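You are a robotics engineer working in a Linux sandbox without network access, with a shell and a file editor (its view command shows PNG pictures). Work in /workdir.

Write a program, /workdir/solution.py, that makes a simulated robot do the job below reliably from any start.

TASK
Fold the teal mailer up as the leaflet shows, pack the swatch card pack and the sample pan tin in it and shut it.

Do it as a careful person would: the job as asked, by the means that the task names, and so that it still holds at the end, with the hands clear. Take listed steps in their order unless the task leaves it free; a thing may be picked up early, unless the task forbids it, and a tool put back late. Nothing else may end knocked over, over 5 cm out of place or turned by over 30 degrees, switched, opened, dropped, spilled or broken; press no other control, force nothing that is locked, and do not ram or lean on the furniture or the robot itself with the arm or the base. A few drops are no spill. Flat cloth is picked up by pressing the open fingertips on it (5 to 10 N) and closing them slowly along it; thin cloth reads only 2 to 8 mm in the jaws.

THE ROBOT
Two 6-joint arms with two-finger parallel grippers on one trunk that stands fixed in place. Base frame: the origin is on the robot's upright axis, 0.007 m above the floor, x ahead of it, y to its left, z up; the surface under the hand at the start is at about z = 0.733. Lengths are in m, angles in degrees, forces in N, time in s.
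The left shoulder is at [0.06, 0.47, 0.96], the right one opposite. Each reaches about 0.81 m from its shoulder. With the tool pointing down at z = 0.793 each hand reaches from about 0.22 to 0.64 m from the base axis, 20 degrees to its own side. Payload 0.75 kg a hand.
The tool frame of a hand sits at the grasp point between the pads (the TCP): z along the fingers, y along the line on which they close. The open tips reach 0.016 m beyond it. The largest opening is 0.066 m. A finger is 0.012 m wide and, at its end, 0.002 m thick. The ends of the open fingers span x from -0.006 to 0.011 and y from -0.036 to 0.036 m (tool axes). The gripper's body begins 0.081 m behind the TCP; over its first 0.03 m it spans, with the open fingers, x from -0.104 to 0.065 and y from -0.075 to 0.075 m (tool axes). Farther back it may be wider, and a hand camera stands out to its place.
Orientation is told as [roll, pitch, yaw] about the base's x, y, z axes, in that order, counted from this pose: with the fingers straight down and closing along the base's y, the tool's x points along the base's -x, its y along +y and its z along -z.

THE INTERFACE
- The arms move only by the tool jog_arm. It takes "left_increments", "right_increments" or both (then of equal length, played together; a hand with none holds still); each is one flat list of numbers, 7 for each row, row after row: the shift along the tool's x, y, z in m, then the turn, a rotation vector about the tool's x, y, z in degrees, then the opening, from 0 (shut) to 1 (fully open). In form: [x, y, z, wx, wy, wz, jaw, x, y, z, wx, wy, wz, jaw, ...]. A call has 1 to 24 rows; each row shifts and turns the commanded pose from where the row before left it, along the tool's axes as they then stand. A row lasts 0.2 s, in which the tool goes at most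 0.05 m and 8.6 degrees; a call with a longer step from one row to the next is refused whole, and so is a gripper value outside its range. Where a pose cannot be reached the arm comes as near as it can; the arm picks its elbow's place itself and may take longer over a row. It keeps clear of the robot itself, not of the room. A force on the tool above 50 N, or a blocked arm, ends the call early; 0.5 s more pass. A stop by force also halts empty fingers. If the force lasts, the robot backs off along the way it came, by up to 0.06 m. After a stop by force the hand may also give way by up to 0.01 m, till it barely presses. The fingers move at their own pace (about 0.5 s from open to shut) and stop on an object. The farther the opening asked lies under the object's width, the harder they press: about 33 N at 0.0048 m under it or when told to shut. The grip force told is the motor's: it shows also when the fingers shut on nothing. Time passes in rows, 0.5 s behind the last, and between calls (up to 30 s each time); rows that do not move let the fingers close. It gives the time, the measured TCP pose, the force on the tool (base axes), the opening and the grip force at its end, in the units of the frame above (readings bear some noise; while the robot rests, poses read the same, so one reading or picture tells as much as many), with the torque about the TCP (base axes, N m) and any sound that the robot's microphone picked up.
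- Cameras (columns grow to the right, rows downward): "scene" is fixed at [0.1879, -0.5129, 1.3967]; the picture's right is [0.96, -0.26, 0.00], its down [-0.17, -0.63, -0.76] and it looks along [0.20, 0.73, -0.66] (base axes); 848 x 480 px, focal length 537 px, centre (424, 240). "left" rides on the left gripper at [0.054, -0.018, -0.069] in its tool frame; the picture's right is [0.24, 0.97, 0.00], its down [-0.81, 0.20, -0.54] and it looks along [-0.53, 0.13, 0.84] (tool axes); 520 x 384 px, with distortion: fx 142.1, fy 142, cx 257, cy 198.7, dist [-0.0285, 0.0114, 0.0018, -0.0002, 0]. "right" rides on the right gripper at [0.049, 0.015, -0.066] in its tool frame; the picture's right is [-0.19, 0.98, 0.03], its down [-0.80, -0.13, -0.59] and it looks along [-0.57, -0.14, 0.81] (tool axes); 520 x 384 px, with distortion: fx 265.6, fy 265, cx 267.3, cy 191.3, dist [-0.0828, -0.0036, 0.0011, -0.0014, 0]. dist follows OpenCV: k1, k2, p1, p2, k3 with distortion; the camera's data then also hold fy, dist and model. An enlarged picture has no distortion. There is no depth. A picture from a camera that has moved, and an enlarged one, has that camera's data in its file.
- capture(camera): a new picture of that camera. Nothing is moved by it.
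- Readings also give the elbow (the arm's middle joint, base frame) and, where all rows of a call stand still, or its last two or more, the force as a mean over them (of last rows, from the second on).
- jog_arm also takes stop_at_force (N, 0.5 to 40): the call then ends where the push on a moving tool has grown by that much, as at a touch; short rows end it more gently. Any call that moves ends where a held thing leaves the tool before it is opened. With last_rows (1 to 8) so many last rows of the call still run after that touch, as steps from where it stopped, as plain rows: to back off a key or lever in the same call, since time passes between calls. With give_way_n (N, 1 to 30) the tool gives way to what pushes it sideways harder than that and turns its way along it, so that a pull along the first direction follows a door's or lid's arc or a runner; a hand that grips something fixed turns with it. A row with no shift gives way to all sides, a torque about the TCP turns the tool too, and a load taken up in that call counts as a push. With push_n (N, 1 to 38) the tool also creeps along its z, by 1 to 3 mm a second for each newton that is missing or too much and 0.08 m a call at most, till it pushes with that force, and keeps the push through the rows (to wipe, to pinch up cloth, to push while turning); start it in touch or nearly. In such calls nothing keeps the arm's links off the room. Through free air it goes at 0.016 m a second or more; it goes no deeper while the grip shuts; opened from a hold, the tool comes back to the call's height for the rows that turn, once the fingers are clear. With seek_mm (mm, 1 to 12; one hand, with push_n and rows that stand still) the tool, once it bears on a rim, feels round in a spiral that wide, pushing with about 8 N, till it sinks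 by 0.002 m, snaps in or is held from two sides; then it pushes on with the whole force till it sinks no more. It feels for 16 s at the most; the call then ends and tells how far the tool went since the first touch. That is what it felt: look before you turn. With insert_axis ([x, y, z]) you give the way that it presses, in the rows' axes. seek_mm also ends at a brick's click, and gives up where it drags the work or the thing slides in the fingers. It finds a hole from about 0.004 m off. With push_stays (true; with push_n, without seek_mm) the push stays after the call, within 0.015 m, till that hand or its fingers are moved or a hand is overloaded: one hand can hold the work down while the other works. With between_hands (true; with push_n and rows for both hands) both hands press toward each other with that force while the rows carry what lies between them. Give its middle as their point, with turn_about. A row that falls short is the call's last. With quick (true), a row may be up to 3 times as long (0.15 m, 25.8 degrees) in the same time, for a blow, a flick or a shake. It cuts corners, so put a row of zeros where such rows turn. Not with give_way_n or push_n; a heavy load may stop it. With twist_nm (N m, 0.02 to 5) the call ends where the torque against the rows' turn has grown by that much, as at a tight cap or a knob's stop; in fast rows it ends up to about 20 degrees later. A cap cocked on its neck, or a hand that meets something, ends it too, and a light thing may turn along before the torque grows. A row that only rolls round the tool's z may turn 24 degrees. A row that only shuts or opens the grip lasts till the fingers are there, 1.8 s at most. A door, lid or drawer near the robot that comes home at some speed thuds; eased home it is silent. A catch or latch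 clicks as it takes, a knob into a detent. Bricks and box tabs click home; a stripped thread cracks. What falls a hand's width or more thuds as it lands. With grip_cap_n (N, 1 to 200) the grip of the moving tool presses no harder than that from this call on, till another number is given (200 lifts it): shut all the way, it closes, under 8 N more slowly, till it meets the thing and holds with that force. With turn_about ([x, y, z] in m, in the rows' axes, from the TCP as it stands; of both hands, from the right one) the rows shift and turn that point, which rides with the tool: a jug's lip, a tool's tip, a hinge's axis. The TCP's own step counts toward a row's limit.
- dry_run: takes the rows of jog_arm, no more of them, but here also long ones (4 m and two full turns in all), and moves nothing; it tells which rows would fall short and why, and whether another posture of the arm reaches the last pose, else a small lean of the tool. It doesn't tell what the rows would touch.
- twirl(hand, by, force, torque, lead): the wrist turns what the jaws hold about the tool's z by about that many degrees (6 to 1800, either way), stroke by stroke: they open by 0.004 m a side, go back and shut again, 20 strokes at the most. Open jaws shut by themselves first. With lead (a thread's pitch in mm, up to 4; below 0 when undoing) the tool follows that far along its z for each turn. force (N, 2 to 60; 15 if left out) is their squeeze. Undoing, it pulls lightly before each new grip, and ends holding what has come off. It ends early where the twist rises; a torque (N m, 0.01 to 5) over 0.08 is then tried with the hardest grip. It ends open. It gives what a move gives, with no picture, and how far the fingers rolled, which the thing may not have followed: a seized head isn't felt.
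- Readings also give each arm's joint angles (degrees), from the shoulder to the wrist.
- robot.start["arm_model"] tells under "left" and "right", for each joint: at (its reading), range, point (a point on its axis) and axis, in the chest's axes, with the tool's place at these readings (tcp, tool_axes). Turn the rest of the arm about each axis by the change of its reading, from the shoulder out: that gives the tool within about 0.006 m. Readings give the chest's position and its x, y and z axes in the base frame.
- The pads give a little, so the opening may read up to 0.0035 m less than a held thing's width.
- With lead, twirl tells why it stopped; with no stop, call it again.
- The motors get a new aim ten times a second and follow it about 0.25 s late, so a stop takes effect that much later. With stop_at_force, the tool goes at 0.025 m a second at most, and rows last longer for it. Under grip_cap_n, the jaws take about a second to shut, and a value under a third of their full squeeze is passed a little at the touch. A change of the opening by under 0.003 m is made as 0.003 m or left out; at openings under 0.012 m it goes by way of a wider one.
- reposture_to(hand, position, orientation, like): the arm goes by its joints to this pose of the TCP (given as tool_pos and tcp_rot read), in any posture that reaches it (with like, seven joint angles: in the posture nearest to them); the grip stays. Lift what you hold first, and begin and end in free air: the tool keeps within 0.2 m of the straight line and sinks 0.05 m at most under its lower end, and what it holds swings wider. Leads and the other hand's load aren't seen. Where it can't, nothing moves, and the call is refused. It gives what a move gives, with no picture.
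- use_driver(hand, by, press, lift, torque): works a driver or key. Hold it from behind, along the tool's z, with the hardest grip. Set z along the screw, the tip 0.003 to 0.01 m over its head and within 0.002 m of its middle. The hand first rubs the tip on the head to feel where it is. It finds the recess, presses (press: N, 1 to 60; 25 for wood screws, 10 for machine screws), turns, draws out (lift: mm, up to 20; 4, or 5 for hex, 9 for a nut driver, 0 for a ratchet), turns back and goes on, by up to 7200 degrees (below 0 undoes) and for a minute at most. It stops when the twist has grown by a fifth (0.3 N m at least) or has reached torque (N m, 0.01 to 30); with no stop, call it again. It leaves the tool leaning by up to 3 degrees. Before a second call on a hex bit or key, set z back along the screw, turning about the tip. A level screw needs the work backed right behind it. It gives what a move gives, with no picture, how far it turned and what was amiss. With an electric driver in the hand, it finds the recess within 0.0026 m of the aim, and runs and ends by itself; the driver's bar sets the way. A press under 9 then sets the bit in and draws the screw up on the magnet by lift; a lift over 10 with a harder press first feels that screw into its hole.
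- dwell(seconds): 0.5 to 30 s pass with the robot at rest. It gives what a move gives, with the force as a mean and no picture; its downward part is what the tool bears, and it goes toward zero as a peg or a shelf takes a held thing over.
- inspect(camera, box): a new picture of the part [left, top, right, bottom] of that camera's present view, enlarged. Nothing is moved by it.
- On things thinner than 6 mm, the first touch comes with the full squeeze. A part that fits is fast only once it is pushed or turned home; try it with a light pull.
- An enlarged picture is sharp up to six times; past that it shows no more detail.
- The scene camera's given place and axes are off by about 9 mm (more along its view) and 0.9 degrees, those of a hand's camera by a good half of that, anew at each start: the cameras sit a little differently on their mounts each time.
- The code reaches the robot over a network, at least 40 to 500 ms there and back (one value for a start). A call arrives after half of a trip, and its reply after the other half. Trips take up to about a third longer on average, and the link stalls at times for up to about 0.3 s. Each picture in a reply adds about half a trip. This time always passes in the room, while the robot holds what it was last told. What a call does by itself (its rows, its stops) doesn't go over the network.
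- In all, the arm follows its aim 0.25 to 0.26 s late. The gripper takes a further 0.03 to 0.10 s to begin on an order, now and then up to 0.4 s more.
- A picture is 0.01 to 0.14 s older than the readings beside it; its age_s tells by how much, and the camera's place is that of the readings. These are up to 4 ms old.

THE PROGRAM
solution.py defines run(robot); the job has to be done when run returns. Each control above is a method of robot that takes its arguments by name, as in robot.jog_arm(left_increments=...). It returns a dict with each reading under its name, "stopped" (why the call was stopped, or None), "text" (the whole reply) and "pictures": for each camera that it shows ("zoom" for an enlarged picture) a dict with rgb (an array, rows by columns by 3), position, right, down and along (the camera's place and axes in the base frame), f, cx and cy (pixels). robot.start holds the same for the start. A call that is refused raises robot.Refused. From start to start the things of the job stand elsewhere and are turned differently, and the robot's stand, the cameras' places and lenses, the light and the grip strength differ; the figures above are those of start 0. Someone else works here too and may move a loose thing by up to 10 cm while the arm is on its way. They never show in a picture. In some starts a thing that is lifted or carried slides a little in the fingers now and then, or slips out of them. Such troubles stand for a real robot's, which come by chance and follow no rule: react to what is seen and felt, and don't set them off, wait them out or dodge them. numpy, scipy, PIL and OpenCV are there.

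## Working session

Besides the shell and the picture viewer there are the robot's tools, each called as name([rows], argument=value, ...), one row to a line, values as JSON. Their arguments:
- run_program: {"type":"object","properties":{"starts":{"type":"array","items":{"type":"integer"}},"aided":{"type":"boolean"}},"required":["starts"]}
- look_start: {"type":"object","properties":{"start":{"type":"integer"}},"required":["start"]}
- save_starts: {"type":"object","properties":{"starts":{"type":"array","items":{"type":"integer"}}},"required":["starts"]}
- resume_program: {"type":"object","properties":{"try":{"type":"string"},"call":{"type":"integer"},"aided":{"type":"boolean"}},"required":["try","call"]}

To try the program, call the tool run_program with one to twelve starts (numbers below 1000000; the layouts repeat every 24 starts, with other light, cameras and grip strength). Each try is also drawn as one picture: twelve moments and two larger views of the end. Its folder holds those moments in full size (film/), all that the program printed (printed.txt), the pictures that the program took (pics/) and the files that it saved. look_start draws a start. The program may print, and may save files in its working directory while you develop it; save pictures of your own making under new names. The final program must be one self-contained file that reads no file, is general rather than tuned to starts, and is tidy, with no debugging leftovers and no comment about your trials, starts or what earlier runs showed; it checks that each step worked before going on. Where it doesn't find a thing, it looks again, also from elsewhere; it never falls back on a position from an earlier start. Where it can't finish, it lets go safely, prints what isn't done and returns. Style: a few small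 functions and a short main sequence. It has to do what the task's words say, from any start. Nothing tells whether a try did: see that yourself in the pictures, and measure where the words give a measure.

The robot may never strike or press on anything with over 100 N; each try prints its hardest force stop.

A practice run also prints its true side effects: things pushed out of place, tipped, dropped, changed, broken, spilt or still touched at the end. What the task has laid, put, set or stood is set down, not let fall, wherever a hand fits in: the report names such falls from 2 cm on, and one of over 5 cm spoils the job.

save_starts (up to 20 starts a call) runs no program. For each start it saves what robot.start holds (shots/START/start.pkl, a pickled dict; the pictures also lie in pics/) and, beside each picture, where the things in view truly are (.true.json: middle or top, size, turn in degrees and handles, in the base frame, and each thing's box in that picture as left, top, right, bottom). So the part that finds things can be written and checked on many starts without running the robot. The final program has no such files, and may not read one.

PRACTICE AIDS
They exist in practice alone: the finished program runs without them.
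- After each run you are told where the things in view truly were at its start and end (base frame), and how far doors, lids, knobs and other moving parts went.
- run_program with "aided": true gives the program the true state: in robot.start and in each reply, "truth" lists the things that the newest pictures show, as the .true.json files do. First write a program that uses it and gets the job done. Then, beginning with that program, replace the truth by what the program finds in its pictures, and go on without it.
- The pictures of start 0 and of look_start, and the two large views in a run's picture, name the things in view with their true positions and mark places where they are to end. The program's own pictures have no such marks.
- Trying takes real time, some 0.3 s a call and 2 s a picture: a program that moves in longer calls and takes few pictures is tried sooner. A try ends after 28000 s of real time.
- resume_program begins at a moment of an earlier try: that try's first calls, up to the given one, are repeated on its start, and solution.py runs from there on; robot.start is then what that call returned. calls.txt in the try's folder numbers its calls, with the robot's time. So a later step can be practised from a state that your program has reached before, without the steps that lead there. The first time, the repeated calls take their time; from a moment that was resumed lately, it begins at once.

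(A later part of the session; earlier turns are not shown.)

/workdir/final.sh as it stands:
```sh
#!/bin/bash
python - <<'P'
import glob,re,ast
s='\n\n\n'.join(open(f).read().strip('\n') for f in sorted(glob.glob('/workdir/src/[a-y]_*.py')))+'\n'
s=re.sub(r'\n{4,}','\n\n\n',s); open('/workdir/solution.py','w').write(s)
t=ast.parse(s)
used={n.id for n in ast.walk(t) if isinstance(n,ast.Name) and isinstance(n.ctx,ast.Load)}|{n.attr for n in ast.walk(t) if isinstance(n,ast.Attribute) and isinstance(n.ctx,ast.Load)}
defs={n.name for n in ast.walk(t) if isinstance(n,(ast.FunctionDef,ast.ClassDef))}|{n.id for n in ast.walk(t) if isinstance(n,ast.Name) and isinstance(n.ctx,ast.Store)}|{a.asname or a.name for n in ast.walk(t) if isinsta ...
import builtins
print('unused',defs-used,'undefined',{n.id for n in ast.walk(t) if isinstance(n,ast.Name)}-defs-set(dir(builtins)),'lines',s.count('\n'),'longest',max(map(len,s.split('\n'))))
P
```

run_program(starts=[241,1202,3006,4807,7209,12012,24014,48016,96018,120020,240021,480023])

```text
start 241: the program ran to its end; ended at 2436 s after 806 calls; force stops 0; side effects: none; picture: runs/078_start241/film.png
truly, at the start (base frame, m): teal mailer middle [0.429, -0.034, 0.733], turned 112.0 degrees; swatch card pack middle [0.364, -0.287, 0.74], turned -146.0 degrees; teal mailer inside top [0.426, -0.036, 0.735], turned 112.0 degrees; sample pan tin middle [0.34, 0.25, 0.741], turned -175.0 degrees; teal mailer right inner wall middle [0.363, 0.129, 0.733], turned to -0.0 degrees (shut 90.0, open 0.0); teal mailer right wall top middle [0.375, 0.1, 0.733], turned to -0.0 degrees (shut 90.0, open 0.0); teal mailer left lid wing middle [0.316, -0.181, 0.733], turned to 0.0 degrees (shut 90.0, open 0.0);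 teal mailer right outer wall middle [0.387, 0.07, 0.733], turned to -0.0 degrees (shut 90.0, open 0.0); teal mailer lid middle [0.281, -0.094, 0.733], turned to -0.0 degrees (shut 90.0, open 0.0); teal mailer left back ear middle [0.394, -0.159, 0.733], turned to 0.0 degrees (shut 90.0, open 0.0); teal mailer right back ear middle [0.318, 0.031, 0.733], turned to 0.0 degrees (shut 90.0, open 0.0); teal mailer back wall middle [0.354, -0.065, 0.733], turned to -0.0 degrees (shut 90.0, open 0.0); teal mailer tuck flap middle [0.212, -0.122, 0.733], turned to -0.0 degrees (shut 90.0, open 0.0); teal mailer right front ear middle [0.464, 0.09, 0.733], turned to -0.0 degrees (shut 90.0, open 0.0); teal mailer right lid wing middle [0.246, -0.008, 0.733], turned to 0.0 degrees (shut 90.0, open 0.0); teal mailer left outer wall middle [0.471, -0.139, 0.733], turned to -0.0 degrees (shut 90.0, open 0.0)
truly, at the end (base frame, m): teal mailer middle [0.387, -0.003, 0.733], turned -87.0 degrees; swatch card pack middle [0.391, 0.035, 0.743], turned -4.0 degrees; teal mailer inside top [0.391, -0.003, 0.735], turned -87.0 degrees; sample pan tin middle [0.393, -0.023, 0.744], turned 3.0 degrees; teal mailer right wall top middle [0.391, -0.083, 0.791], turned to 93.6 degrees (shut 90.0, open 0.0); teal mailer left wall top middle [0.382, 0.077, 0.791], turned to 92.0 degrees (shut 90.0, open 0.0); teal mailer right front ear middle [0.362, -0.085, 0.761], turned to 89.4 degrees (shut 90.0, open 0.0); teal mailer right outer wall middle [0.391, -0.086, 0.763], turned to 89.5 degrees (shut 90.0, open 0.0); teal mailer left outer wall middle [0.382, 0.08, 0.763], turned to 89.5 degrees (shut 90.0, open 0.0); teal mailer left front ear middle [0.353, 0.075, 0.761], turned to 89.4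 degrees (shut 90.0, open 0.0); teal mailer right inner wall middle [0.391, -0.079, 0.763], turned to 85.6 degrees (shut 90.0, open 0.0); teal mailer right lid wing middle [0.392, -0.075, 0.768], turned to 90.0 degrees (shut 90.0, open 0.0); teal mailer left inner wall middle [0.383, 0.073, 0.763], turned to 87.3 degrees (shut 90.0, open 0.0)
truly, parts that move: teal mailer right inner wall turns from 90 (shut) to 0 (open) degrees: -0 at the start, -0 to 110.5 on the way, 85.6 at the end; teal mailer right wall top turns from 90 (shut) to 0 (open) degrees: -0 at the start, -0 to 94 on the way, 93.6 at the end; teal mailer left lid wing turns from 90 (shut) to 0 (open) degrees: 0 at the start, 0 to 149.9 on the way, 89.1 at the end; teal mailer right outer wall turns from 90 (shut) to 0 (open) degrees: -0 at the start, -0.1 to 90.5 on the way, 89.5 at the end; teal mailer lid turns from 90 (shut) to 0 (open) degrees: -0 at the start, -4 to 91.5 on the way, 91.5 at the end; teal mailer left back ear turns from 90 (shut) to 0 (open) degrees: 0 at the start, -20.1 to 135.9 on the way, 89.4 at the end; teal mailer right back ear turns from 90 (shut) to 0 (open) degrees: 0 at the start, -21.4 to 141.7 on the way, 89.4 at the end; teal mailer back wall turns from 90 (shut) to 0 (open) degrees: -0 at the start, -0.1 to 91.3 on the way, 91.2 at the end

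start 1202: the program ran to its end; ended at 2210 s after 688 calls; force stops 0; side effects: none; picture: runs/078_start1202/film.png
truly, at the start (base frame, m): teal mailer middle [0.408, -0.108, 0.732], turned -176.0 degrees; swatch card pack middle [0.268, -0.359, 0.74], turned -142.0 degrees; teal mailer inside top [0.408, -0.112, 0.734], turned -176.0 degrees; sample pan tin middle [0.622, 0.142, 0.739], turned -36.0 degrees; teal mailer tuck flap middle [0.424, -0.342, 0.732], turned to -0.0 degrees (shut 90.0, open 0.0); teal mailer lid middle [0.419, -0.267, 0.732], turned to -0.0 degrees (shut 90.0, open 0.0); teal mailer left lid wing middle [0.512, -0.261, 0.732], turned to 0.0 degrees (shut 90.0, open 0.0); teal mailer front wall middle [0.402, -0.028, 0.732], turned to 0.0 degrees (shut 90.0, open 0.0); teal mailer right front ear middle [0.3, -0.036, 0.732], turned to -0.0 degrees (shut 90.0, open 0.0); teal mailer back wall middle [0.413, -0.188, 0.732], turned to -0.0 degrees (shut 90.0, open 0.0); teal mailer left back ear middle [0.515, -0.18, 0.732], turned to 0.0 degrees (shut 90.0, open 0.0); teal mailer right lid wing middle [0.326, -0.273, 0.732], turned to 0.0 degrees (shut 90.0, open 0.0); teal mailer right outer wall middle [0.296, -0.115, 0.732], turned to -0.0 degrees (shut 90.0, open 0.0); teal mailer left front ear middle [0.505, -0.022, 0.732], turned to -0.0 degrees (shut 90.0, open 0.0); teal mailer right wall top middle [0.263, -0.117, 0.732], turned to -0.0 degrees (shut 90.0, open 0.0); teal mailer right back ear middle [0.311, -0.193, 0.732], turned to 0.0 degrees (shut 90.0, open 0.0)
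truly, at the end (base frame, m): teal mailer middle [0.384, -0.013, 0.732], turned -90.0 degrees; teal mailer inside top [0.388, -0.013, 0.734], turned -90.0 degrees; sample pan tin middle [0.389, -0.036, 0.742], turned 0.0 degrees; teal mailer right wall top middle [0.384, -0.094, 0.79], turned to 90.5 degrees (shut 90.0, open 0.0); teal mailer right front ear middle [0.355, -0.094, 0.76], turned to 89.4 degrees (shut 90.0, open 0.0); teal mailer right outer wall middle [0.384, -0.097, 0.762], turned to 89.5 degrees (shut 90.0, open 0.0); teal mailer right inner wall middle [0.384, -0.09, 0.762], turned to 88.8 degrees (shut 90.0, open 0.0); teal mailer right lid wing middle [0.385, -0.086, 0.767], turned to 89.0 degrees (shut 90.0, open 0.0); teal mailer left wall top middle [0.384, 0.067, 0.79], turned to 93.9 degrees (shut 90.0, open 0.0); teal mailer left front ear middle [0.354, 0.067, 0.76], turned to 89.4 degrees (shut 90.0, open 0.0); teal mailer left outer wall middle [0.384, 0.07, 0.762], turned to 89.5 degrees (shut 90.0, open 0.0); teal mailer left inner wall middle [0.384, 0.063, 0.762], turned to 85.3 degrees (shut 90.0, open 0.0); teal mailer left lid wing middle [0.385, 0.059, 0.767], turned to 90.1 degrees (shut 90.0, open 0.0)
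truly, parts that move: teal mailer tuck flap turns from 90 (shut) to 0 (open) degrees: -0 at the start, -0 to 111.4 on the way, 88 at the end; teal mailer lid turns from 90 (shut) to 0 (open) degrees: -0 at the start, -3.8 to 91.5 on the way, 91.5 at the end; teal mailer left lid wing turns from 90 (shut) to 0 (open) degrees: 0 at the start, 0 to 151 on the way, 90.1 at the end; teal mailer front wall turns from 90 (shut) to 0 (open) degrees: 0 at the start, 0 to 144.8 on the way, 89.3 at the end; teal mailer right front ear turns from 90 (shut) to 0 (open) degrees: -0 at the start, -23.2 to 146.9 on the way, 89.4 at the end; teal mailer back wall turns from 90 (shut) to 0 (open) degrees: -0 at the start, -0 to 91.3 on the way, 91.1 at the end; teal mailer left back ear turns from 90 (shut) to 0 (open) degrees: 0 at the start, -20.7 to 136.4 on the way, 89.4 at the end; teal mailer right lid wing turns from 90 (shut) to 0 (open) degrees: 0 at the start, 0 to 150 on the way, 89 at the end

start 3006: the program ran to its end; ended at 2298 s after 688 calls; force stops 0; side effects: none; picture: runs/078_start3006/film.png
truly, at the start (base frame, m): teal mailer middle [0.421, 0.002, 0.74], turned -146.0 degrees; swatch card pack middle [0.386, -0.286, 0.747], turned 35.0 degrees; teal mailer inside top [0.423, -0.001, 0.742], turned -146.0 degrees; sample pan tin middle [0.584, 0.253, 0.748], turned 148.0 degrees; teal mailer left front ear middle [0.462, 0.125, 0.74], turned to -0.0 degrees (shut 90.0, open 0.0); teal mailer front wall middle [0.376, 0.069, 0.74], turned to 0.0 degrees (shut 90.0, open 0.0); teal mailer right lid wing middle [0.432, -0.183, 0.74], turned to 0.0 degrees (shut 90.0, open 0.0); teal mailer left outer wall middle [0.514,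 0.065, 0.74], turned to -0.0 degrees (shut 90.0, open 0.0); teal mailer right back ear middle [0.379, -0.121, 0.74], turned to 0.0 degrees (shut 90.0, open 0.0); teal mailer left wall top middle [0.541, 0.082, 0.74], turned to -0.0 degrees (shut 90.0, open 0.0); teal mailer right front ear middle [0.292, 0.011, 0.74], turned to -0.0 degrees (shut 90.0, open 0.0); teal mailer left inner wall middle [0.567, 0.1, 0.74], turned to -0.0 degrees (shut 90.0, open 0.0); teal mailer right wall top middle [0.3, -0.078, 0.74], turned to -0.0 degrees (shut 90.0, open 0.0); teal mailer right outer wall middle [0.327, -0.06, 0.74], turned to -0.0 degrees (shut 90.0, open 0.0); teal mailer right inner wall middle [0.274, -0.096, 0.74], turned to -0.0 degrees (shut 90.0, open 0.0); teal mailer lid middle [0.509, -0.131, 0.74], turned to -0.0 degrees (shut 90.0, open 0.0)
truly, at the end (base frame, m): teal mailer middle [0.377, 0.005, 0.74], turned -88.0 degrees; swatch card pack middle [0.385, 0.044, 0.75], turned 174.0 degrees; teal mailer inside top [0.381, 0.005, 0.742], turned -88.0 degrees; sample pan tin middle [0.387, -0.015, 0.751], turned -179.0 degrees; teal mailer left wall top middle [0.374, 0.085, 0.798], turned to 91.0 degrees (shut 90.0, open 0.0); teal mailer right wall top middle [0.38, -0.075, 0.799], turned to 89.1 degrees (shut 90.0, open 0.0); teal mailer left front ear middle [0.345, 0.084, 0.768], turned to 89.4 degrees (shut 90.0, open 0.0); teal mailer left outer wall middle [0.374, 0.088, 0.77], turned to 89.5 degrees (shut 90.0, open 0.0); teal mailer left inner wall middle [0.375, 0.081, 0.77], turned to 88.3 degrees (shut 90.0, open 0.0); teal mailer right outer wall middle [0.38, -0.079, 0.77], turned to 89.5 degrees (shut 90.0, open 0.0); teal mailer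 right inner wall middle [0.38, -0.071, 0.77], turned to 90.1 degrees (shut 90.0, open 0.0); teal mailer right lid wing middle [0.381, -0.067, 0.775], turned to 88.9 degrees (shut 90.0, open 0.0)
truly, parts that move: teal mailer left front ear turns from 90 (shut) to 0 (open) degrees: -0 at the start, -16.8 to 141.5 on the way, 89.4 at the end; teal mailer front wall turns from 90 (shut) to 0 (open) degrees: 0 at the start, 0 to 141.3 on the way, 89.3 at the end; teal mailer right lid wing turns from 90 (shut) to 0 (open) degrees: 0 at the start, 0 to 148.4 on the way, 88.9 at the end; teal mailer left outer wall turns from 90 (shut) to 0 (open) degrees: -0 at the start, -0.1 to 90.4 on the way, 89.5 at the end; teal mailer right back ear turns from 90 (shut) to 0 (open) degrees: 0 at the start, -13.1 to 140.5 on the way, 89.4 at the end; teal mailer left wall top turns from 90 (shut) to 0 (open) degrees: -0 at the start, -0.1 to 91.1 on the way, 91 at the end; teal mailer right front ear turns from 90 (shut) to 0 (open) degrees: -0 at the start, -13.1 to 148.2 on the way, 89.4 at the end; teal mailer left inner wall turns from 90 (shut) to 0 (open) degrees: -0 at the start, -0.1 to 111.1 on the way, 88.3 at the end

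start 4807: the program ran to its end; ended at 3026 s after 956 calls; force stops 2, the hardest at 60 N; side effects: none; picture: runs/078_start4807/film.png
truly, at the start (base frame, m): teal mailer middle [0.362, 0.011, 0.744], turned -96.0 degrees; swatch card pack middle [0.258, -0.29, 0.751], turned 25.0 degrees; teal mailer inside top [0.366, 0.011, 0.746], turned -96.0 degrees; sample pan tin middle [0.347, 0.31, 0.752], turned -67.0 degrees; teal mailer left inner wall middle [0.381, 0.186, 0.744], turned to -0.0 degrees (shut 90.0, open 0.0); teal mailer left wall top middle [0.378, 0.155, 0.744], turned to -0.0 degrees (shut 90.0, open 0.0); teal mailer right outer wall middle [0.35, -0.101, 0.744], turned to -0.0 degrees (shut 90.0, open 0.0); teal mailer right wall top middle [0.346, -0.133, 0.744], turned to -0.0 degrees (shut 90.0, open 0.0); teal mailer left outer wall middle [0.374, 0.123, 0.744], turned to -0.0 degrees (shut 90.0, open 0.0); teal mailer right front ear middle [0.272, -0.082, 0.744], turned to -0.0 degrees (shut 90.0, open 0.0); teal mailer right inner wall middle [0.343, -0.164, 0.744], turned to -0.0 degrees (shut 90.0, open 0.0); teal mailer left front ear middle [0.294, 0.121, 0.744], turned to -0.0 degrees (shut 90.0, open 0.0); teal mailer right back ear middle [0.43, -0.099, 0.744], turned to 0.0 degrees (shut 90.0, open 0.0); teal mailer left back ear middle [0.452, 0.104, 0.744], turned to 0.0 degrees (shut 90.0, open 0.0); teal mailer front wall middle [0.282, 0.02, 0.744], turned to 0.0 degrees (shut 90.0, open 0.0); teal mailer back wall middle [0.442, 0.002, 0.744], turned to -0.0 degrees (shut 90.0, open 0.0)
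truly, at the end (base frame, m): teal mailer middle [0.375, -0.014, 0.744], turned -90.0 degrees; swatch card pack middle [0.38, 0.026, 0.754], turned 174.0 degrees; teal mailer inside top [0.379, -0.014, 0.746], turned -90.0 degrees; sample pan tin middle [0.374, -0.034, 0.755], turned -171.0 degrees; teal mailer right wall top middle [0.375, -0.095, 0.802], turned to 90.6 degrees (shut 90.0, open 0.0); teal mailer right front ear middle [0.346, -0.095, 0.772], turned to 89.4 degrees (shut 90.0, open 0.0); teal mailer right outer wall middle [0.375, -0.098, 0.773], turned to 89.5 degrees (shut 90.0, open 0.0); teal mailer right inner wall middle [0.375, -0.091, 0.774], turned to 88.7 degrees (shut 90.0, open 0.0); teal mailer right lid wing middle [0.376, -0.087, 0.779], turned to 88.9 degrees (shut 90.0, open 0.0); teal mailer left wall top middle [0.374, 0.066, 0.802], turned to 92.4 degrees (shut 90.0, open 0.0); teal mailer left front ear middle [0.345, 0.066, 0.772], turned to 89.4 degrees (shut 90.0, open 0.0); teal mailer left outer wall middle [0.374, 0.069, 0.773], turned to 89.5 degrees (shut 90.0, open 0.0); teal mailer left inner wall middle [0.374, 0.062, 0.774], turned to 86.9 degrees (shut 90.0, open 0.0)
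truly, parts that move: teal mailer left inner wall turns from 90 (shut) to 0 (open) degrees: -0 at the start, -0.1 to 110.6 on the way, 86.9 at the end; teal mailer left wall top turns from 90 (shut) to 0 (open) degrees: -0 at the start, -0.8 to 92.6 on the way, 92.4 at the end; teal mailer right outer wall turns from 90 (shut) to 0 (open) degrees: -0 at the start, -0.1 to 90.6 on the way, 89.5 at the end; teal mailer right wall top turns from 90 (shut) to 0 (open) degrees: -0 at the start, -0 to 91.1 on the way, 90.6 at the end; teal mailer left outer wall turns from 90 (shut) to 0 (open) degrees: -0 at the start, -0.1 to 90.5 on the way, 89.5 at the end; teal mailer right front ear turns from 90 (shut) to 0 (open) degrees: -0 at the start, -24.5 to 147.1 on the way, 89.4 at the end; teal mailer right inner wall turns from 90 (shut) to 0 (open) degrees: -0 at the start, -0 to 109.2 on the way, 88.7 at the end; teal mailer left front ear turns from 90 (shut) to 0 (open) degrees: -0 at the start, -22.7 to 140.7 on the way, 89.4 at the end

start 7209: the program ran to its end; ended at 2367 s after 731 calls; force stops 0; side effects: none; picture: runs/078_start7209/film.png
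truly, at the start (base frame, m): teal mailer middle [0.313, 0.028, 0.74], turned -107.0 degrees; swatch card pack middle [0.209, -0.367, 0.747], turned 87.0 degrees; teal mailer inside top [0.317, 0.027, 0.742], turned -107.0 degrees; sample pan tin middle [0.442, 0.247, 0.749], turned -177.0 degrees; teal mailer left inner wall middle [0.364, 0.197, 0.74], turned to -0.0 degrees (shut 90.0, open 0.0); teal mailer left wall top middle [0.354, 0.167, 0.74], turned to -0.0 degrees (shut 90.0, open 0.0); teal mailer left outer wall middle [0.345, 0.136, 0.74], turned to -0.0 degrees (shut 90.0, open 0.0); teal mailer left back ear middle [0.418, 0.103, 0.74], turned to 0.0 degrees (shut 90.0, open 0.0); teal mailer left front ear middle [0.267, 0.149, 0.74], turned to -0.0 degrees (shut 90.0, open 0.0); teal mailer left lid wing middle [0.493, 0.071, 0.74], turned to 0.0 degrees (shut 90.0, open 0.0); teal mailer back wall middle [0.39, 0.005, 0.74], turned to -0.0 degrees (shut 90.0, open 0.0); teal mailer right back ear middle [0.359, -0.093, 0.74], turned to 0.0 degrees (shut 90.0, open 0.0); teal mailer right wall top middle [0.271, -0.111, 0.74], turned to -0.0 degrees (shut 90.0, open 0.0); teal mailer right inner wall middle [0.262, -0.141, 0.74], turned to -0.0 degrees (shut 90.0, open 0.0); teal mailer right outer wall middle [0.28, -0.08, 0.74], turned to -0.0 degrees (shut 90.0, open 0.0); teal mailer front wall middle [0.236, 0.051, 0.74], turned to 0.0 degrees (shut 90.0, open 0.0)
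truly, at the end (base frame, m): teal mailer middle [0.388, 0.006, 0.74], turned -88.0 degrees; sample pan tin middle [0.402, -0.011, 0.752], turned 0.0 degrees; teal mailer left wall top middle [0.386, 0.086, 0.798], turned to 92.3 degrees (shut 90.0, open 0.0); teal mailer right wall top middle [0.391, -0.075, 0.799], turned to 88.9 degrees (shut 90.0, open 0.0); teal mailer left front ear middle [0.357, 0.085, 0.768], turned to 89.4 degrees (shut 90.0, open 0.0); teal mailer left outer wall middle [0.386, 0.089, 0.77], turned to 89.5 degrees (shut 90.0, open 0.0); teal mailer left inner wall middle [0.386, 0.082, 0.77], turned to 86.9 degrees (shut 90.0, open 0.0); teal mailer left lid wing middle [0.388, 0.078, 0.775], turned to 89.6 degrees (shut 90.0, open 0.0); teal mailer right outer wall middle [0.391, -0.078, 0.77], turned to 89.5 degrees (shut 90.0, open 0.0); teal mailer right inner wall middle [0.391, -0.071, 0.77], turned to 90.4 degrees (shut 90.0, open 0.0); teal mailer right lid wing middle [0.392, -0.067, 0.775], turned to 88.9 degrees (shut 90.0, open 0.0)
truly, parts that move: teal mailer left inner wall turns from 90 (shut) to 0 (open) degrees: -0 at the start, -0.1 to 110.7 on the way, 86.9 at the end; teal mailer left wall top turns from 90 (shut) to 0 (open) degrees: -0 at the start, -0 to 98.6 on the way, 92.3 at the end; teal mailer left outer wall turns from 90 (shut) to 0 (open) degrees: -0 at the start, -0 to 90.4 on the way, 89.5 at the end; teal mailer left back ear turns from 90 (shut) to 0 (open) degrees: 0 at the start, -16.8 to 137.1 on the way, 89.4 at the end; teal mailer left front ear turns from 90 (shut) to 0 (open) degrees: -0 at the start, -17.6 to 139.9 on the way, 89.4 at the end; teal mailer left lid wing turns from 90 (shut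) to 0 (open) degrees: 0 at the start, 0 to 150.6 on the way, 89.6 at the end; teal mailer back wall turns from 90 (shut) to 0 (open) degrees: -0 at the start, -0 to 91.3 on the way, 91.1 at the end; teal mailer right back ear turns from 90 (shut) to 0 (open) degrees: 0 at the start, -16.3 to 139.5 on the way, 89.4 at the end

start 12012: the program ran to its end; ended at 2358 s after 738 calls; force stops 0; side effects: none; picture: runs/078_start12012/film.png
truly, at the start (base frame, m): teal mailer middle [0.404, -0.061, 0.743], turned -32.0 degrees; swatch card pack middle [0.39, -0.317, 0.749], turned 164.0 degrees; teal mailer inside top [0.406, -0.057, 0.744], turned -32.0 degrees; sample pan tin middle [0.368, 0.288, 0.75], turned -149.0 degrees; teal mailer right front ear middle [0.449, -0.182, 0.743], turned to -0.0 degrees (shut 90.0, open 0.0); teal mailer right inner wall middle [0.553, -0.155, 0.743], turned to -0.0 degrees (shut 90.0, open 0.0); teal mailer right wall top middle [0.527, -0.138, 0.743], turned to -0.0 degrees (shut 90.0, open 0.0); teal mailer right outer wall middle [0.499, -0.121, 0.743], turned to -0.0 degrees (shut 90.0, open 0.0); teal mailer front wall middle [0.361, -0.129, 0.743], turned to 0.0 degrees (shut 90.0, open 0.0); teal mailer left inner wall middle [0.255, 0.033, 0.743], turned to -0.0 degrees (shut 90.0, open 0.0); teal mailer left wall top middle [0.281, 0.016, 0.743], turned to -0.0 degrees (shut 90.0, open 0.0); teal mailer left back ear middle [0.359, 0.06, 0.743], turned to 0.0 degrees (shut 90.0, open 0.0); mailer leaflet middle [0.719, -0.138, 0.874], turned -94.0 degrees; teal mailer left outer wall middle [0.309, -0.001, 0.743], turned to -0.0 degrees (shut 90.0, open 0.0); teal mailer left lid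 wing middle [0.41, 0.124, 0.743], turned to 0.0 degrees (shut 90.0, open 0.0); teal mailer right back ear middle [0.533, -0.048, 0.743], turned to 0.0 degrees (shut 90.0, open 0.0)
truly, at the end (base frame, m): teal mailer middle [0.382, -0.01, 0.743], turned -89.0 degrees; swatch card pack middle [0.388, 0.03, 0.752], turned -7.0 degrees; sample pan tin middle [0.389, -0.031, 0.753], turned 2.0 degrees; teal mailer right wall top middle [0.383, -0.091, 0.801], turned to 93.7 degrees (shut 90.0, open 0.0); teal mailer right front ear middle [0.354, -0.091, 0.771], turned to 89.4 degrees (shut 90.0, open 0.0); teal mailer left wall top middle [0.381, 0.07, 0.801], turned to 92.4 degrees (shut 90.0, open 0.0); teal mailer right outer wall middle [0.383, -0.094, 0.772], turned to 89.5 degrees (shut 90.0, open 0.0); teal mailer right inner wall middle [0.383, -0.087, 0.772], turned to 85.6 degrees (shut 90.0, open 0.0); teal mailer right lid wing middle [0.384, -0.082, 0.777], turned to 89.9 degrees (shut 90.0, open 0.0); teal mailer left front ear middle [0.351, 0.069, 0.771], turned to 89.4 degrees (shut 90.0, open 0.0); teal mailer left outer wall middle [0.381, 0.073, 0.772], turned to 89.5 degrees (shut 90.0, open 0.0); teal mailer left inner wall middle [0.381, 0.066, 0.772], turned to 86.9 degrees (shut 90.0, open 0.0)
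truly, parts that move: teal mailer right front ear turns from 90 (shut) to 0 (open) degrees: -0 at the start, -19.9 to 146.5 on the way, 89.4 at the end; teal mailer right inner wall turns from 90 (shut) to 0 (open) degrees: -0 at the start, -0 to 110 on the way, 85.6 at the end; teal mailer right wall top turns from 90 (shut) to 0 (open) degrees: -0 at the start, -0 to 94 on the way, 93.7 at the end; teal mailer right outer wall turns from 90 (shut) to 0 (open) degrees: -0 at the start, -0.1 to 90.5 on the way, 89.5 at the end; teal mailer front wall turns from 90 (shut) to 0 (open) degrees: 0 at the start, 0 to 143.4 on the way, 89.3 at the end; teal mailer left inner wall turns from 90 (shut) to 0 (open) degrees: -0 at the start, -0.1 to 110.1 on the way, 86.9 at the end; teal mailer left wall top turns from 90 (shut) to 0 (open) degrees: -0 at the start, -0.1 to 98.8 on the way, 92.4 at the end; teal mailer left back ear turns from 90 (shut) to 0 (open) degrees: 0 at the start, -16.7 to 134.9 on the way, 89.4 at the end

start 24014: the program ran to its end; ended at 2263 s after 706 calls; force stops 0; side effects: none; picture: runs/078_start24014/film.png
truly, at the start (base frame, m): teal mailer middle [0.343, 0.018, 0.745], turned -103.0 degrees; swatch card pack middle [0.311, -0.278, 0.752], turned 29.0 degrees; teal mailer inside top [0.347, 0.017, 0.747], turned -103.0 degrees; sample pan tin middle [0.331, 0.344, 0.753], turned -103.0 degrees; teal mailer left outer wall middle [0.368, 0.128, 0.745], turned to -0.0 degrees (shut 90.0, open 0.0); teal mailer right wall top middle [0.31, -0.123, 0.745], turned to -0.0 degrees (shut 90.0, open 0.0); teal mailer right outer wall middle [0.317, -0.091, 0.745], turned to -0.0 degrees (shut 90.0, open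 0.0); teal mailer left front ear middle [0.289, 0.136, 0.745], turned to -0.0 degrees (shut 90.0, open 0.0); teal mailer left wall top middle [0.375, 0.159, 0.745], turned to -0.0 degrees (shut 90.0, open 0.0); teal mailer right inner wall middle [0.303, -0.154, 0.745], turned to -0.0 degrees (shut 90.0, open 0.0); teal mailer right back ear middle [0.397, -0.099, 0.745], turned to 0.0 degrees (shut 90.0, open 0.0); teal mailer left inner wall middle [0.382, 0.19, 0.745], turned to -0.0 degrees (shut 90.0, open 0.0); teal mailer right front ear middle [0.243, -0.064, 0.745], turned to -0.0 degrees (shut 90.0, open 0.0); teal mailer left back ear middle [0.443, 0.1, 0.745], turned to 0.0 degrees (shut 90.0, open 0.0); teal mailer front wall middle [0.265, 0.036, 0.745], turned to 0.0 degrees (shut 90.0, open 0.0); teal mailer right lid wing middle [0.477, -0.108, 0.745], turned to 0.0 degrees (shut 90.0, open 0.0)
truly, at the end (base frame, m): teal mailer middle [0.386, 0.005, 0.745], turned -89.0 degrees; swatch card pack middle [0.392, 0.044, 0.755], turned 174.0 degrees; sample pan tin middle [0.394, -0.019, 0.756], turned -178.0 degrees; teal mailer left wall top middle [0.384, 0.085, 0.803], turned to 93.8 degrees (shut 90.0, open 0.0); teal mailer right wall top middle [0.387, -0.075, 0.803], turned to 90.5 degrees (shut 90.0, open 0.0); teal mailer left front ear middle [0.355, 0.085, 0.773], turned to 89.4 degrees (shut 90.0, open 0.0); teal mailer left outer wall middle [0.384, 0.089, 0.774], turned to 89.5 degrees (shut 90.0, open 0.0); teal mailer left inner wall middle [0.384, 0.082, 0.774], turned to 85.4 degrees (shut 90.0, open 0.0); teal mailer left lid wing middle [0.386, 0.078, 0.78], turned to 89.2 degrees (shut 90.0, open 0.0); teal mailer right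 outer wall middle [0.387, -0.078, 0.774], turned to 89.5 degrees (shut 90.0, open 0.0); teal mailer right inner wall middle [0.387, -0.071, 0.775], turned to 88.8 degrees (shut 90.0, open 0.0); teal mailer right lid wing middle [0.388, -0.067, 0.78], turned to 89.4 degrees (shut 90.0, open 0.0)
truly, parts that move: teal mailer left outer wall turns from 90 (shut) to 0 (open) degrees: -0 at the start, -0 to 90.5 on the way, 89.5 at the end; teal mailer right wall top turns from 90 (shut) to 0 (open) degrees: -0 at the start, -0 to 91.2 on the way, 90.5 at the end; teal mailer right outer wall turns from 90 (shut) to 0 (open) degrees: -0 at the start, -1.7 to 90.5 on the way, 89.5 at the end; teal mailer left front ear turns from 90 (shut) to 0 (open) degrees: -0 at the start, -21.5 to 140.1 on the way, 89.4 at the end; teal mailer left wall top turns from 90 (shut) to 0 (open) degrees: -0 at the start, -0.1 to 98.7 on the way, 93.8 at the end; teal mailer right inner wall turns from 90 (shut) to 0 (open) degrees: -0 at the start, -0 to 109.3 on the way, 88.8 at the end; teal mailer right back ear turns from 90 (shut) to 0 (open) degrees: 0 at the start, -21.8 to 139.9 on the way, 89.4 at the end; teal mailer left inner wall turns from 90 (shut) to 0 (open) degrees: -0 at the start, -0.1 to 109.9 on the way, 85.4 at the end

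start 48016: the program ran to its end; ended at 3123 s after 932 calls; force stops 0; side effects: none; picture: runs/078_start48016/film.png
truly, at the start (base frame, m): teal mailer middle [0.315, 0.061, 0.736], turned -80.0 degrees; swatch card pack middle [0.42, -0.205, 0.742], turned 81.0 degrees; teal mailer inside top [0.319, 0.062, 0.737], turned -80.0 degrees; sample pan tin middle [0.36, 0.409, 0.744], turned 168.0 degrees; teal mailer left lid wing middle [0.457, 0.18, 0.736], turned to 0.0 degrees (shut 90.0, open 0.0); teal mailer left back ear middle [0.375, 0.176, 0.736], turned to 0.0 degrees (shut 90.0, open 0.0); teal mailer right outer wall middle [0.334, -0.05, 0.736], turned to -0.0 degrees (shut 90.0, open 0.0); teal mailer right wall top middle [0.339, -0.081, 0.736], turned to -0.0 degrees (shut 90.0, open 0.0); teal mailer right inner wall middle [0.345, -0.112, 0.736], turned to -0.0 degrees (shut 90.0, open 0.0); teal mailer right back ear middle [0.41, -0.026, 0.736], turned to 0.0 degrees (shut 90.0, open 0.0); teal mailer left inner wall middle [0.285, 0.235, 0.736], turned to -0.0 degrees (shut 90.0, open 0.0); teal mailer left wall top middle [0.29, 0.204, 0.736], turned to -0.0 degrees (shut 90.0, open 0.0); teal mailer right front ear middle [0.254, -0.053, 0.736], turned to -0.0 degrees (shut 90.0, open 0.0); teal mailer left outer wall middle [0.296, 0.172, 0.736], turned to -0.0 degrees (shut 90.0, open 0.0); teal mailer lid middle [0.472, 0.088, 0.736], turned to -0.0 degrees (shut 90.0, open 0.0); teal mailer back wall middle [0.394, 0.075, 0.736], turned to -0.0 degrees (shut 90.0, open 0.0)
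truly, at the end (base frame, m): teal mailer middle [0.385, 0.003, 0.736], turned -87.0 degrees; sample pan tin middle [0.393, -0.019, 0.747], turned 1.0 degrees; teal mailer right wall top middle [0.389, -0.077, 0.794], turned to 87.9 degrees (shut 90.0, open 0.0); teal mailer left wall top middle [0.381, 0.083, 0.794], turned to 91.4 degrees (shut 90.0, open 0.0); teal mailer right outer wall middle [0.389, -0.081, 0.765], turned to 89.5 degrees (shut 90.0, open 0.0); teal mailer left front ear middle [0.351, 0.081, 0.764], turned to 89.4 degrees (shut 90.0, open 0.0); teal mailer left outer wall middle [0.38, 0.086, 0.765], turned to 89.5 degrees (shut 90.0, open 0.0); teal mailer right inner wall middle [0.389, -0.073, 0.766], turned to 91.4 degrees (shut 90.0, open 0.0); teal mailer right lid wing middle [0.39, -0.069, 0.77], turned to 89.2 degrees (shut 90.0, open 0.0); teal mailer left inner wall middle [0.381, 0.079, 0.765], turned to 87.9 degrees (shut 90.0, open 0.0)
truly, parts that move: teal mailer left lid wing turns from 90 (shut) to 0 (open) degrees: 0 at the start, 0 to 149.6 on the way, 89.4 at the end; teal mailer left back ear turns from 90 (shut) to 0 (open) degrees: 0 at the start, -18.5 to 139.5 on the way, 89.4 at the end; teal mailer right outer wall turns from 90 (shut) to 0 (open) degrees: -0 at the start, -0.2 to 90.9 on the way, 89.5 at the end; teal mailer right wall top turns from 90 (shut) to 0 (open) degrees: -0 at the start, -0.3 to 88.2 on the way, 87.9 at the end; teal mailer right inner wall turns from 90 (shut) to 0 (open) degrees: -0 at the start, -0 to 111.9 on the way, 91.4 at the end; teal mailer right back ear turns from 90 (shut) to 0 (open) degrees: 0 at the start, -19.6 to 145 on the way, 89.4 at the end; teal mailer left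 inner wall turns from 90 (shut) to 0 (open) degrees: -0 at the start, -0.1 to 110.6 on the way, 87.9 at the end; teal mailer left wall top turns from 90 (shut) to 0 (open) degrees: -0 at the start, -0.2 to 98.5 on the way, 91.4 at the end

start 96018: the program ran to its end; ended at 2494 s after 762 calls; force stops 0; side effects: none; picture: runs/078_start96018/film.png
truly, at the start (base frame, m): teal mailer middle [0.337, 0.093, 0.75], turned -94.0 degrees; swatch card pack middle [0.36, -0.195, 0.757], turned 121.0 degrees; teal mailer inside top [0.341, 0.092, 0.752], turned -94.0 degrees; sample pan tin middle [0.474, 0.309, 0.758], turned -30.0 degrees; teal mailer right inner wall middle [0.325, -0.083, 0.75], turned to -0.0 degrees (shut 90.0, open 0.0); teal mailer right wall top middle [0.327, -0.052, 0.75], turned to -0.0 degrees (shut 90.0, open 0.0); teal mailer right outer wall middle [0.33, -0.02, 0.75], turned to -0.0 degrees (shut 90.0, open 0.0); teal mailer right front ear middle [0.251, -0.004, 0.75], turned to -0.0 degrees (shut 90.0, open 0.0); teal mailer left inner wall middle [0.349, 0.269, 0.75], turned to -0.0 degrees (shut 90.0, open 0.0); teal mailer right back ear middle [0.409, -0.015, 0.75], turned to 0.0 degrees (shut 90.0, open 0.0); teal mailer left wall top middle [0.347, 0.237, 0.75], turned to -0.0 degrees (shut 90.0, open 0.0); teal mailer left outer wall middle [0.345, 0.205, 0.75], turned to -0.0 degrees (shut 90.0, open 0.0); teal mailer front wall middle [0.257, 0.098, 0.75], turned to 0.0 degrees (shut 90.0, open 0.0); teal mailer left back ear middle [0.423, 0.189, 0.75], turned to 0.0 degrees (shut 90.0, open 0.0); teal mailer back wall middle [0.418, 0.087, 0.75], turned to 0.0 degrees (shut 90.0, open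 0.0); teal mailer left front ear middle [0.265, 0.2, 0.75], turned to -0.0 degrees (shut 90.0, open 0.0)
truly, at the end (base frame, m): teal mailer middle [0.379, -0.002, 0.75], turned -86.0 degrees; swatch card pack middle [0.381, 0.023, 0.76], turned 3.0 degrees; teal mailer inside top [0.383, -0.001, 0.751], turned -86.0 degrees; sample pan tin middle [0.391, -0.04, 0.761], turned -170.0 degrees; teal mailer right wall top middle [0.384, -0.082, 0.808], turned to 93.6 degrees (shut 90.0, open 0.0); teal mailer left wall top middle [0.373, 0.078, 0.808], turned to 93.1 degrees (shut 90.0, open 0.0); teal mailer right front ear middle [0.354, -0.083, 0.778], turned to 89.4 degrees (shut 90.0, open 0.0); teal mailer right outer wall middle [0.384, -0.085, 0.779], turned to 89.5 degrees (shut 90.0, open 0.0); teal mailer left outer wall middle [0.373, 0.082, 0.779], turned to 89.5 degrees (shut 90.0, open 0.0); teal mailer left front ear middle [0.344, 0.076, 0.778], turned to 89.4 degrees (shut 90.0, open 0.0); teal mailer right inner wall middle [0.383, -0.078, 0.779], turned to 85.7 degrees (shut 90.0, open 0.0); teal mailer right lid wing middle [0.384, -0.074, 0.785], turned to 89.7 degrees (shut 90.0, open 0.0); teal mailer left inner wall middle [0.374, 0.075, 0.779], turned to 86.2 degrees (shut 90.0, open 0.0); teal mailer left lid wing middle [0.375, 0.07, 0.785], turned to 89.7 degrees (shut 90.0, open 0.0)
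truly, parts that move: teal mailer right inner wall turns from 90 (shut) to 0 (open) degrees: -0 at the start, -0 to 110 on the way, 85.7 at the end; teal mailer right wall top turns from 90 (shut) to 0 (open) degrees: -0 at the start, -0 to 94 on the way, 93.6 at the end; teal mailer right outer wall turns from 90 (shut) to 0 (open) degrees: -0 at the start, -0.6 to 90.7 on the way, 89.5 at the end; teal mailer right front ear turns from 90 (shut) to 0 (open) degrees: -0 at the start, -22.9 to 151.5 on the way, 89.4 at the end; teal mailer left inner wall turns from 90 (shut) to 0 (open) degrees: -0 at the start, -0.1 to 109.4 on the way, 86.2 at the end; teal mailer right back ear turns from 90 (shut) to 0 (open) degrees: 0 at the start, -22.3 to 141.3 on the way, 89.4 at the end; teal mailer left wall top turns from 90 (shut) to 0 (open) degrees: -0 at the start, -0 to 98.3 on the way, 93.1 at the end; teal mailer left outer wall turns from 90 (shut) to 0 (open) degrees: -0 at the start, -0 to 90.5 on the way, 89.5 at the end

start 120020: the program ran to its end; ended at 2350 s after 783 calls; force stops 0; side effects: none; picture: runs/078_start120020/film.png
truly, at the start (base frame, m): teal mailer middle [0.377, 0.059, 0.745], turned -113.0 degrees; swatch card pack middle [0.409, -0.2, 0.752], turned -25.0 degrees; teal mailer inside top [0.381, 0.058, 0.746], turned -113.0 degrees; sample pan tin middle [0.305, 0.296, 0.752], turned -145.0 degrees; teal mailer right wall top middle [0.32, -0.074, 0.745], turned to -0.0 degrees (shut 90.0, open 0.0); teal mailer right inner wall middle [0.308, -0.103, 0.745], turned to -0.0 degrees (shut 90.0, open 0.0); teal mailer right outer wall middle [0.333, -0.044, 0.745], turned to -0.0 degrees (shut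 90.0, open 0.0); teal mailer left front ear middle [0.344, 0.184, 0.745], turned to -0.0 degrees (shut 90.0, open 0.0); teal mailer right back ear middle [0.41, -0.066, 0.745], turned to 0.0 degrees (shut 90.0, open 0.0); teal mailer left wall top middle [0.434, 0.193, 0.745], turned to -0.0 degrees (shut 90.0, open 0.0); teal mailer right front ear middle [0.264, -0.004, 0.745], turned to -0.0 degrees (shut 90.0, open 0.0); teal mailer left inner wall middle [0.446, 0.221, 0.745], turned to -0.0 degrees (shut 90.0, open 0.0); teal mailer left outer wall middle [0.421, 0.163, 0.745], turned to -0.0 degrees (shut 90.0, open 0.0); teal mailer right lid wing middle [0.487, -0.089, 0.745], turned to 0.0 degrees (shut 90.0, open 0.0); teal mailer front wall middle [0.303, 0.091, 0.745], turned to 0.0 degrees (shut 90.0, open 0.0); teal mailer back wall middle [0.451, 0.028, 0.745], turned to -0.0 degrees (shut 90.0, open 0.0)
truly, at the end (base frame, m): teal mailer middle [0.378, 0.014, 0.745], turned -89.0 degrees; swatch card pack middle [0.387, 0.047, 0.755], turned -4.0 degrees; teal mailer inside top [0.382, 0.014, 0.746], turned -89.0 degrees; sample pan tin middle [0.382, -0.013, 0.755], turned 1.0 degrees; teal mailer left wall top middle [0.376, 0.094, 0.803], turned to 91.9 degrees (shut 90.0, open 0.0); teal mailer left front ear middle [0.347, 0.094, 0.773], turned to 89.4 degrees (shut 90.0, open 0.0); teal mailer left outer wall middle [0.376, 0.098, 0.774], turned to 89.5 degrees (shut 90.0, open 0.0); teal mailer left inner wall middle [0.376, 0.091, 0.774], turned to 87.3 degrees (shut 90.0, open 0.0); teal mailer left lid wing middle [0.377, 0.086, 0.779], turned to 89.4 degrees (shut 90.0, open 0.0); teal mailer right wall top middle [0.38, -0.066,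 0.803], turned to 91.9 degrees (shut 90.0, open 0.0); teal mailer right outer wall middle [0.38, -0.069, 0.774], turned to 89.5 degrees (shut 90.0, open 0.0); teal mailer right inner wall middle [0.38, -0.062, 0.774], turned to 87.4 degrees (shut 90.0, open 0.0); teal mailer right lid wing middle [0.381, -0.058, 0.779], turned to 89.4 degrees (shut 90.0, open 0.0); teal mailer lid middle [0.378, 0.014, 0.8], turned to 91.5 degrees (shut 90.0, open 0.0)
truly, parts that move: teal mailer right wall top turns from 90 (shut) to 0 (open) degrees: -0 at the start, -0 to 92.2 on the way, 91.9 at the end; teal mailer right inner wall turns from 90 (shut) to 0 (open) degrees: -0 at the start, -0 to 109.8 on the way, 87.4 at the end; teal mailer right outer wall turns from 90 (shut) to 0 (open) degrees: -0 at the start, -0.1 to 90.7 on the way, 89.5 at the end; teal mailer left front ear turns from 90 (shut) to 0 (open) degrees: -0 at the start, -17.5 to 138.6 on the way, 89.4 at the end; teal mailer right back ear turns from 90 (shut) to 0 (open) degrees: 0 at the start, -18.2 to 138.8 on the way, 89.4 at the end; teal mailer left wall top turns from 90 (shut) to 0 (open) degrees: -0 at the start, -0.1 to 98.1 on the way, 91.9 at the end; teal mailer right front ear turns from 90 (shut) to 0 (open) degrees: -0 at the start, -19 to 148.9 on the way, 89.4 at the end; teal mailer left inner wall turns from 90 (shut) to 0 (open) degrees: -0 at the start, -0.1 to 110.5 on the way, 87.3 at the end

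start 240021: the program ran to its end; ended at 2209 s after 708 calls; force stops 0; side effects: none; picture: runs/078_start240021/film.png
truly, at the start (base frame, m): teal mailer middle [0.358, -0.025, 0.736], turned -93.0 degrees; swatch card pack middle [0.292, -0.304, 0.743], turned -6.0 degrees; teal mailer inside top [0.362, -0.025, 0.738], turned -93.0 degrees; sample pan tin middle [0.502, 0.189, 0.744], turned -78.0 degrees; teal mailer left outer wall middle [0.365, 0.087, 0.736], turned to -0.0 degrees (shut 90.0, open 0.0); teal mailer left wall top middle [0.367, 0.12, 0.736], turned to -0.0 degrees (shut 90.0, open 0.0); teal mailer left front ear middle [0.285, 0.082, 0.736], turned to -0.0 degrees (shut 90.0, open 0.0); teal mailer left inner wall middle [0.369, 0.151, 0.736], turned to -0.0 degrees (shut 90.0, open 0.0); teal mailer left back ear middle [0.443, 0.073, 0.736], turned to 0.0 degrees (shut 90.0, open 0.0); teal mailer front wall middle [0.278, -0.02, 0.736], turned to 0.0 degrees (shut 90.0, open 0.0); teal mailer back wall middle [0.439, -0.03, 0.736], turned to 0.0 degrees (shut 90.0, open 0.0); teal mailer left lid wing middle [0.523, 0.059, 0.736], turned to 0.0 degrees (shut 90.0, open 0.0); teal mailer lid middle [0.518, -0.034, 0.736], turned to 0.0 degrees (shut 90.0, open 0.0); teal mailer right front ear middle [0.273, -0.123, 0.736], turned to -0.0 degrees (shut 90.0, open 0.0); teal mailer right outer wall middle [0.352, -0.137, 0.736], turned to 0.0 degrees (shut 90.0, open 0.0); teal mailer right inner wall middle [0.348, -0.201, 0.736], turned to -0.0 degrees (shut 90.0, open 0.0)
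truly, at the end (base frame, m): teal mailer middle [0.374, -0.007, 0.736], turned -87.0 degrees; swatch card pack middle [0.376, 0.033, 0.746], turned -178.0 degrees; teal mailer inside top [0.378, -0.007, 0.738], turned -87.0 degrees; sample pan tin middle [0.378, -0.029, 0.747], turned 4.0 degrees; teal mailer right wall top middle [0.379, -0.087, 0.794], turned to 93.5 degrees (shut 90.0, open 0.0); teal mailer left wall top middle [0.37, 0.073, 0.794], turned to 93.8 degrees (shut 90.0, open 0.0); teal mailer right front ear middle [0.35, -0.089, 0.764], turned to 89.4 degrees (shut 90.0, open 0.0); teal mailer right outer wall middle [0.379, -0.091, 0.766], turned to 89.5 degrees (shut 90.0, open 0.0); teal mailer right inner wall middle [0.379, -0.084, 0.766], turned to 85.8 degrees (shut 90.0, open 0.0); teal mailer right lid wing middle [0.38, -0.08, 0.771], turned to 89.0 degrees (shut 90.0, open 0.0); teal mailer left outer wall middle [0.369, 0.076, 0.766], turned to 89.5 degrees (shut 90.0, open 0.0); teal mailer left front ear middle [0.34, 0.071, 0.764], turned to 89.4 degrees (shut 90.0, open 0.0); teal mailer left inner wall middle [0.37, 0.069, 0.766], turned to 85.4 degrees (shut 90.0, open 0.0)
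truly, parts that move: teal mailer left outer wall turns from 90 (shut) to 0 (open) degrees: -0 at the start, -0 to 90.6 on the way, 89.5 at the end; teal mailer left wall top turns from 90 (shut) to 0 (open) degrees: -0 at the start, -0 to 99 on the way, 93.8 at the end; teal mailer left front ear turns from 90 (shut) to 0 (open) degrees: -0 at the start, -20.2 to 139.6 on the way, 89.4 at the end; teal mailer left inner wall turns from 90 (shut) to 0 (open) degrees: -0 at the start, -0.1 to 109.2 on the way, 85.4 at the end; teal mailer left back ear turns from 90 (shut) to 0 (open) degrees: 0 at the start, -18.9 to 136.2 on the way, 89.4 at the end; teal mailer front wall turns from 90 (shut) to 0 (open) degrees: 0 at the start, 0 to 144.2 on the way, 89.4 at the end; teal mailer back wall turns from 90 (shut) to 0 (open) degrees: 0 at the start, 0 to 91.3 on the way, 90.9 at the end; teal mailer left lid wing turns from 90 (shut) to 0 (open) degrees: 0 at the start, 0 to 150.5 on the way, 89.5 at the end

start 480023: the program ran to its end; ended at 2234 s after 736 calls; force stops 0; side effects: none; picture: runs/078_start480023/film.png
truly, at the start (base frame, m): teal mailer middle [0.37, 0.098, 0.749], turned -97.0 degrees; swatch card pack middle [0.332, -0.267, 0.756], turned 110.0 degrees; teal mailer inside top [0.374, 0.097, 0.751], turned -97.0 degrees; sample pan tin middle [0.589, 0.262, 0.758], turned -125.0 degrees; teal mailer left inner wall middle [0.391, 0.273, 0.749], turned to -0.0 degrees (shut 90.0, open 0.0); teal mailer left wall top middle [0.387, 0.242, 0.749], turned to -0.0 degrees (shut 90.0, open 0.0); teal mailer left outer wall middle [0.383, 0.21, 0.749], turned to -0.0 degrees (shut 90.0, open 0.0); teal mailer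 left back ear middle [0.46, 0.19, 0.749], turned to 0.0 degrees (shut 90.0, open 0.0); teal mailer left lid wing middle [0.539, 0.171, 0.749], turned to 0.0 degrees (shut 90.0, open 0.0); teal mailer left front ear middle [0.303, 0.209, 0.749], turned to -0.0 degrees (shut 90.0, open 0.0); teal mailer right inner wall middle [0.349, -0.077, 0.749], turned to -0.0 degrees (shut 90.0, open 0.0); teal mailer right wall top middle [0.353, -0.046, 0.749], turned to -0.0 degrees (shut 90.0, open 0.0); teal mailer right outer wall middle [0.357, -0.014, 0.749], turned to -0.0 degrees (shut 90.0, open 0.0); teal mailer back wall middle [0.45, 0.088, 0.749], turned to -0.0 degrees (shut 90.0, open 0.0); teal mailer right front ear middle [0.279, 0.006, 0.749], turned to -0.0 degrees (shut 90.0, open 0.0); teal mailer right back ear middle [0.436, -0.013, 0.749], turned to 0.0 degrees (shut 90.0, open 0.0)
truly, at the end (base frame, m): teal mailer middle [0.38, 0.01, 0.749], turned -87.0 degrees; swatch card pack middle [0.386, 0.049, 0.759], turned 175.0 degrees; sample pan tin middle [0.392, -0.013, 0.761], turned -177.0 degrees; teal mailer left wall top middle [0.376, 0.09, 0.807], turned to 93.9 degrees (shut 90.0, open 0.0); teal mailer left outer wall middle [0.376, 0.093, 0.779], turned to 89.5 degrees (shut 90.0, open 0.0); teal mailer left front ear middle [0.347, 0.088, 0.777], turned to 89.4 degrees (shut 90.0, open 0.0); teal mailer right wall top middle [0.385, -0.07, 0.808], turned to 89.4 degrees (shut 90.0, open 0.0); teal mailer left inner wall middle [0.376, 0.086, 0.779], turned to 85.4 degrees (shut 90.0, open 0.0); teal mailer right outer wall middle [0.385, -0.073, 0.779], turned to 89.5 degrees (shut 90.0, open 0.0); teal mailer right inner wall middle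 [0.384, -0.066, 0.779], turned to 89.9 degrees (shut 90.0, open 0.0); teal mailer right lid wing middle [0.385, -0.062, 0.784], turned to 89.5 degrees (shut 90.0, open 0.0); teal mailer lid middle [0.381, 0.01, 0.805], turned to 91.5 degrees (shut 90.0, open 0.0)
truly, parts that move: teal mailer left inner wall turns from 90 (shut) to 0 (open) degrees: -0 at the start, -0.1 to 109.8 on the way, 85.4 at the end; teal mailer left wall top turns from 90 (shut) to 0 (open) degrees: -0 at the start, -0 to 98.9 on the way, 93.9 at the end; teal mailer left outer wall turns from 90 (shut) to 0 (open) degrees: -0 at the start, -0 to 90.5 on the way, 89.5 at the end; teal mailer left back ear turns from 90 (shut) to 0 (open) degrees: 0 at the start, -14.3 to 138.5 on the way, 89.4 at the end; teal mailer left lid wing turns from 90 (shut) to 0 (open) degrees: 0 at the start, 0 to 150.4 on the way, 89.8 at the end; teal mailer left front ear turns from 90 (shut) to 0 (open) degrees: -0 at the start, -16.3 to 140.4 on the way, 89.4 at the end; teal mailer right inner wall turns from 90 (shut) to 0 (open) degrees: -0 at the start, -0 to 109.6 on the way, 89.9 at the end; teal mailer right wall top turns from 90 (shut) to 0 (open) degrees: -0 at the start, -0 to 89.6 on the way, 89.4 at the end
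```

```bash
cd /workdir; cp solution.py final_078.py; wc -c runs/078_*/printed.txt | head -14; cat runs/078_*/printed.txt | head; head -3 runs/078_start4807/calls.txt | cut -c1-200; grep -i 'stop' runs/078_*/calls.txt | grep -v 'stop_at_force' | cut -c1-220 | head
cat > dev/ends.py <<'E'
import cv2,glob,sys,numpy as np
ims=[]
for d in sorted(glob.glob(f'runs/{sys.argv[1]}_start*'),key=lambda d:int(d.split('start')[1])):
    im=cv2.imread(sorted(glob.glob(d+'/film/*.png'))[-1]); h,w=im.shape[:2]
    im=cv2.resize(im[int(.12*h):int(.88*h),int(.25*w):int(.82*w)],(400,300)); cv2.putText(im,d.split('start')[1],(5,290),0,.7,(255,255,255),2); ims.append(im)
ims+=[0*ims[0]]*(-len(ims)%4)
cv2.imwrite('/tmp/ends.png',np.vstack([np.hstack(ims[i:i+4]) for i in range(0,len(ims),4)]))
E
python dev/ends.py 078
```

```text
0 runs/078_start120020/printed.txt
0 runs/078_start12012/printed.txt
0 runs/078_start1202/printed.txt
0 runs/078_start240021/printed.txt
0 runs/078_start24014/printed.txt
0 runs/078_start241/printed.txt
0 runs/078_start3006/printed.txt
0 runs/078_start480023/printed.txt
0 runs/078_start48016/printed.txt
0 runs/078_start4807/printed.txt
0 runs/078_start7209/printed.txt
0 runs/078_start96018/printed.txt
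0 total
1 6.3 s jog_arm
2 8.5 s jog_arm
3 8.8 s capture
```

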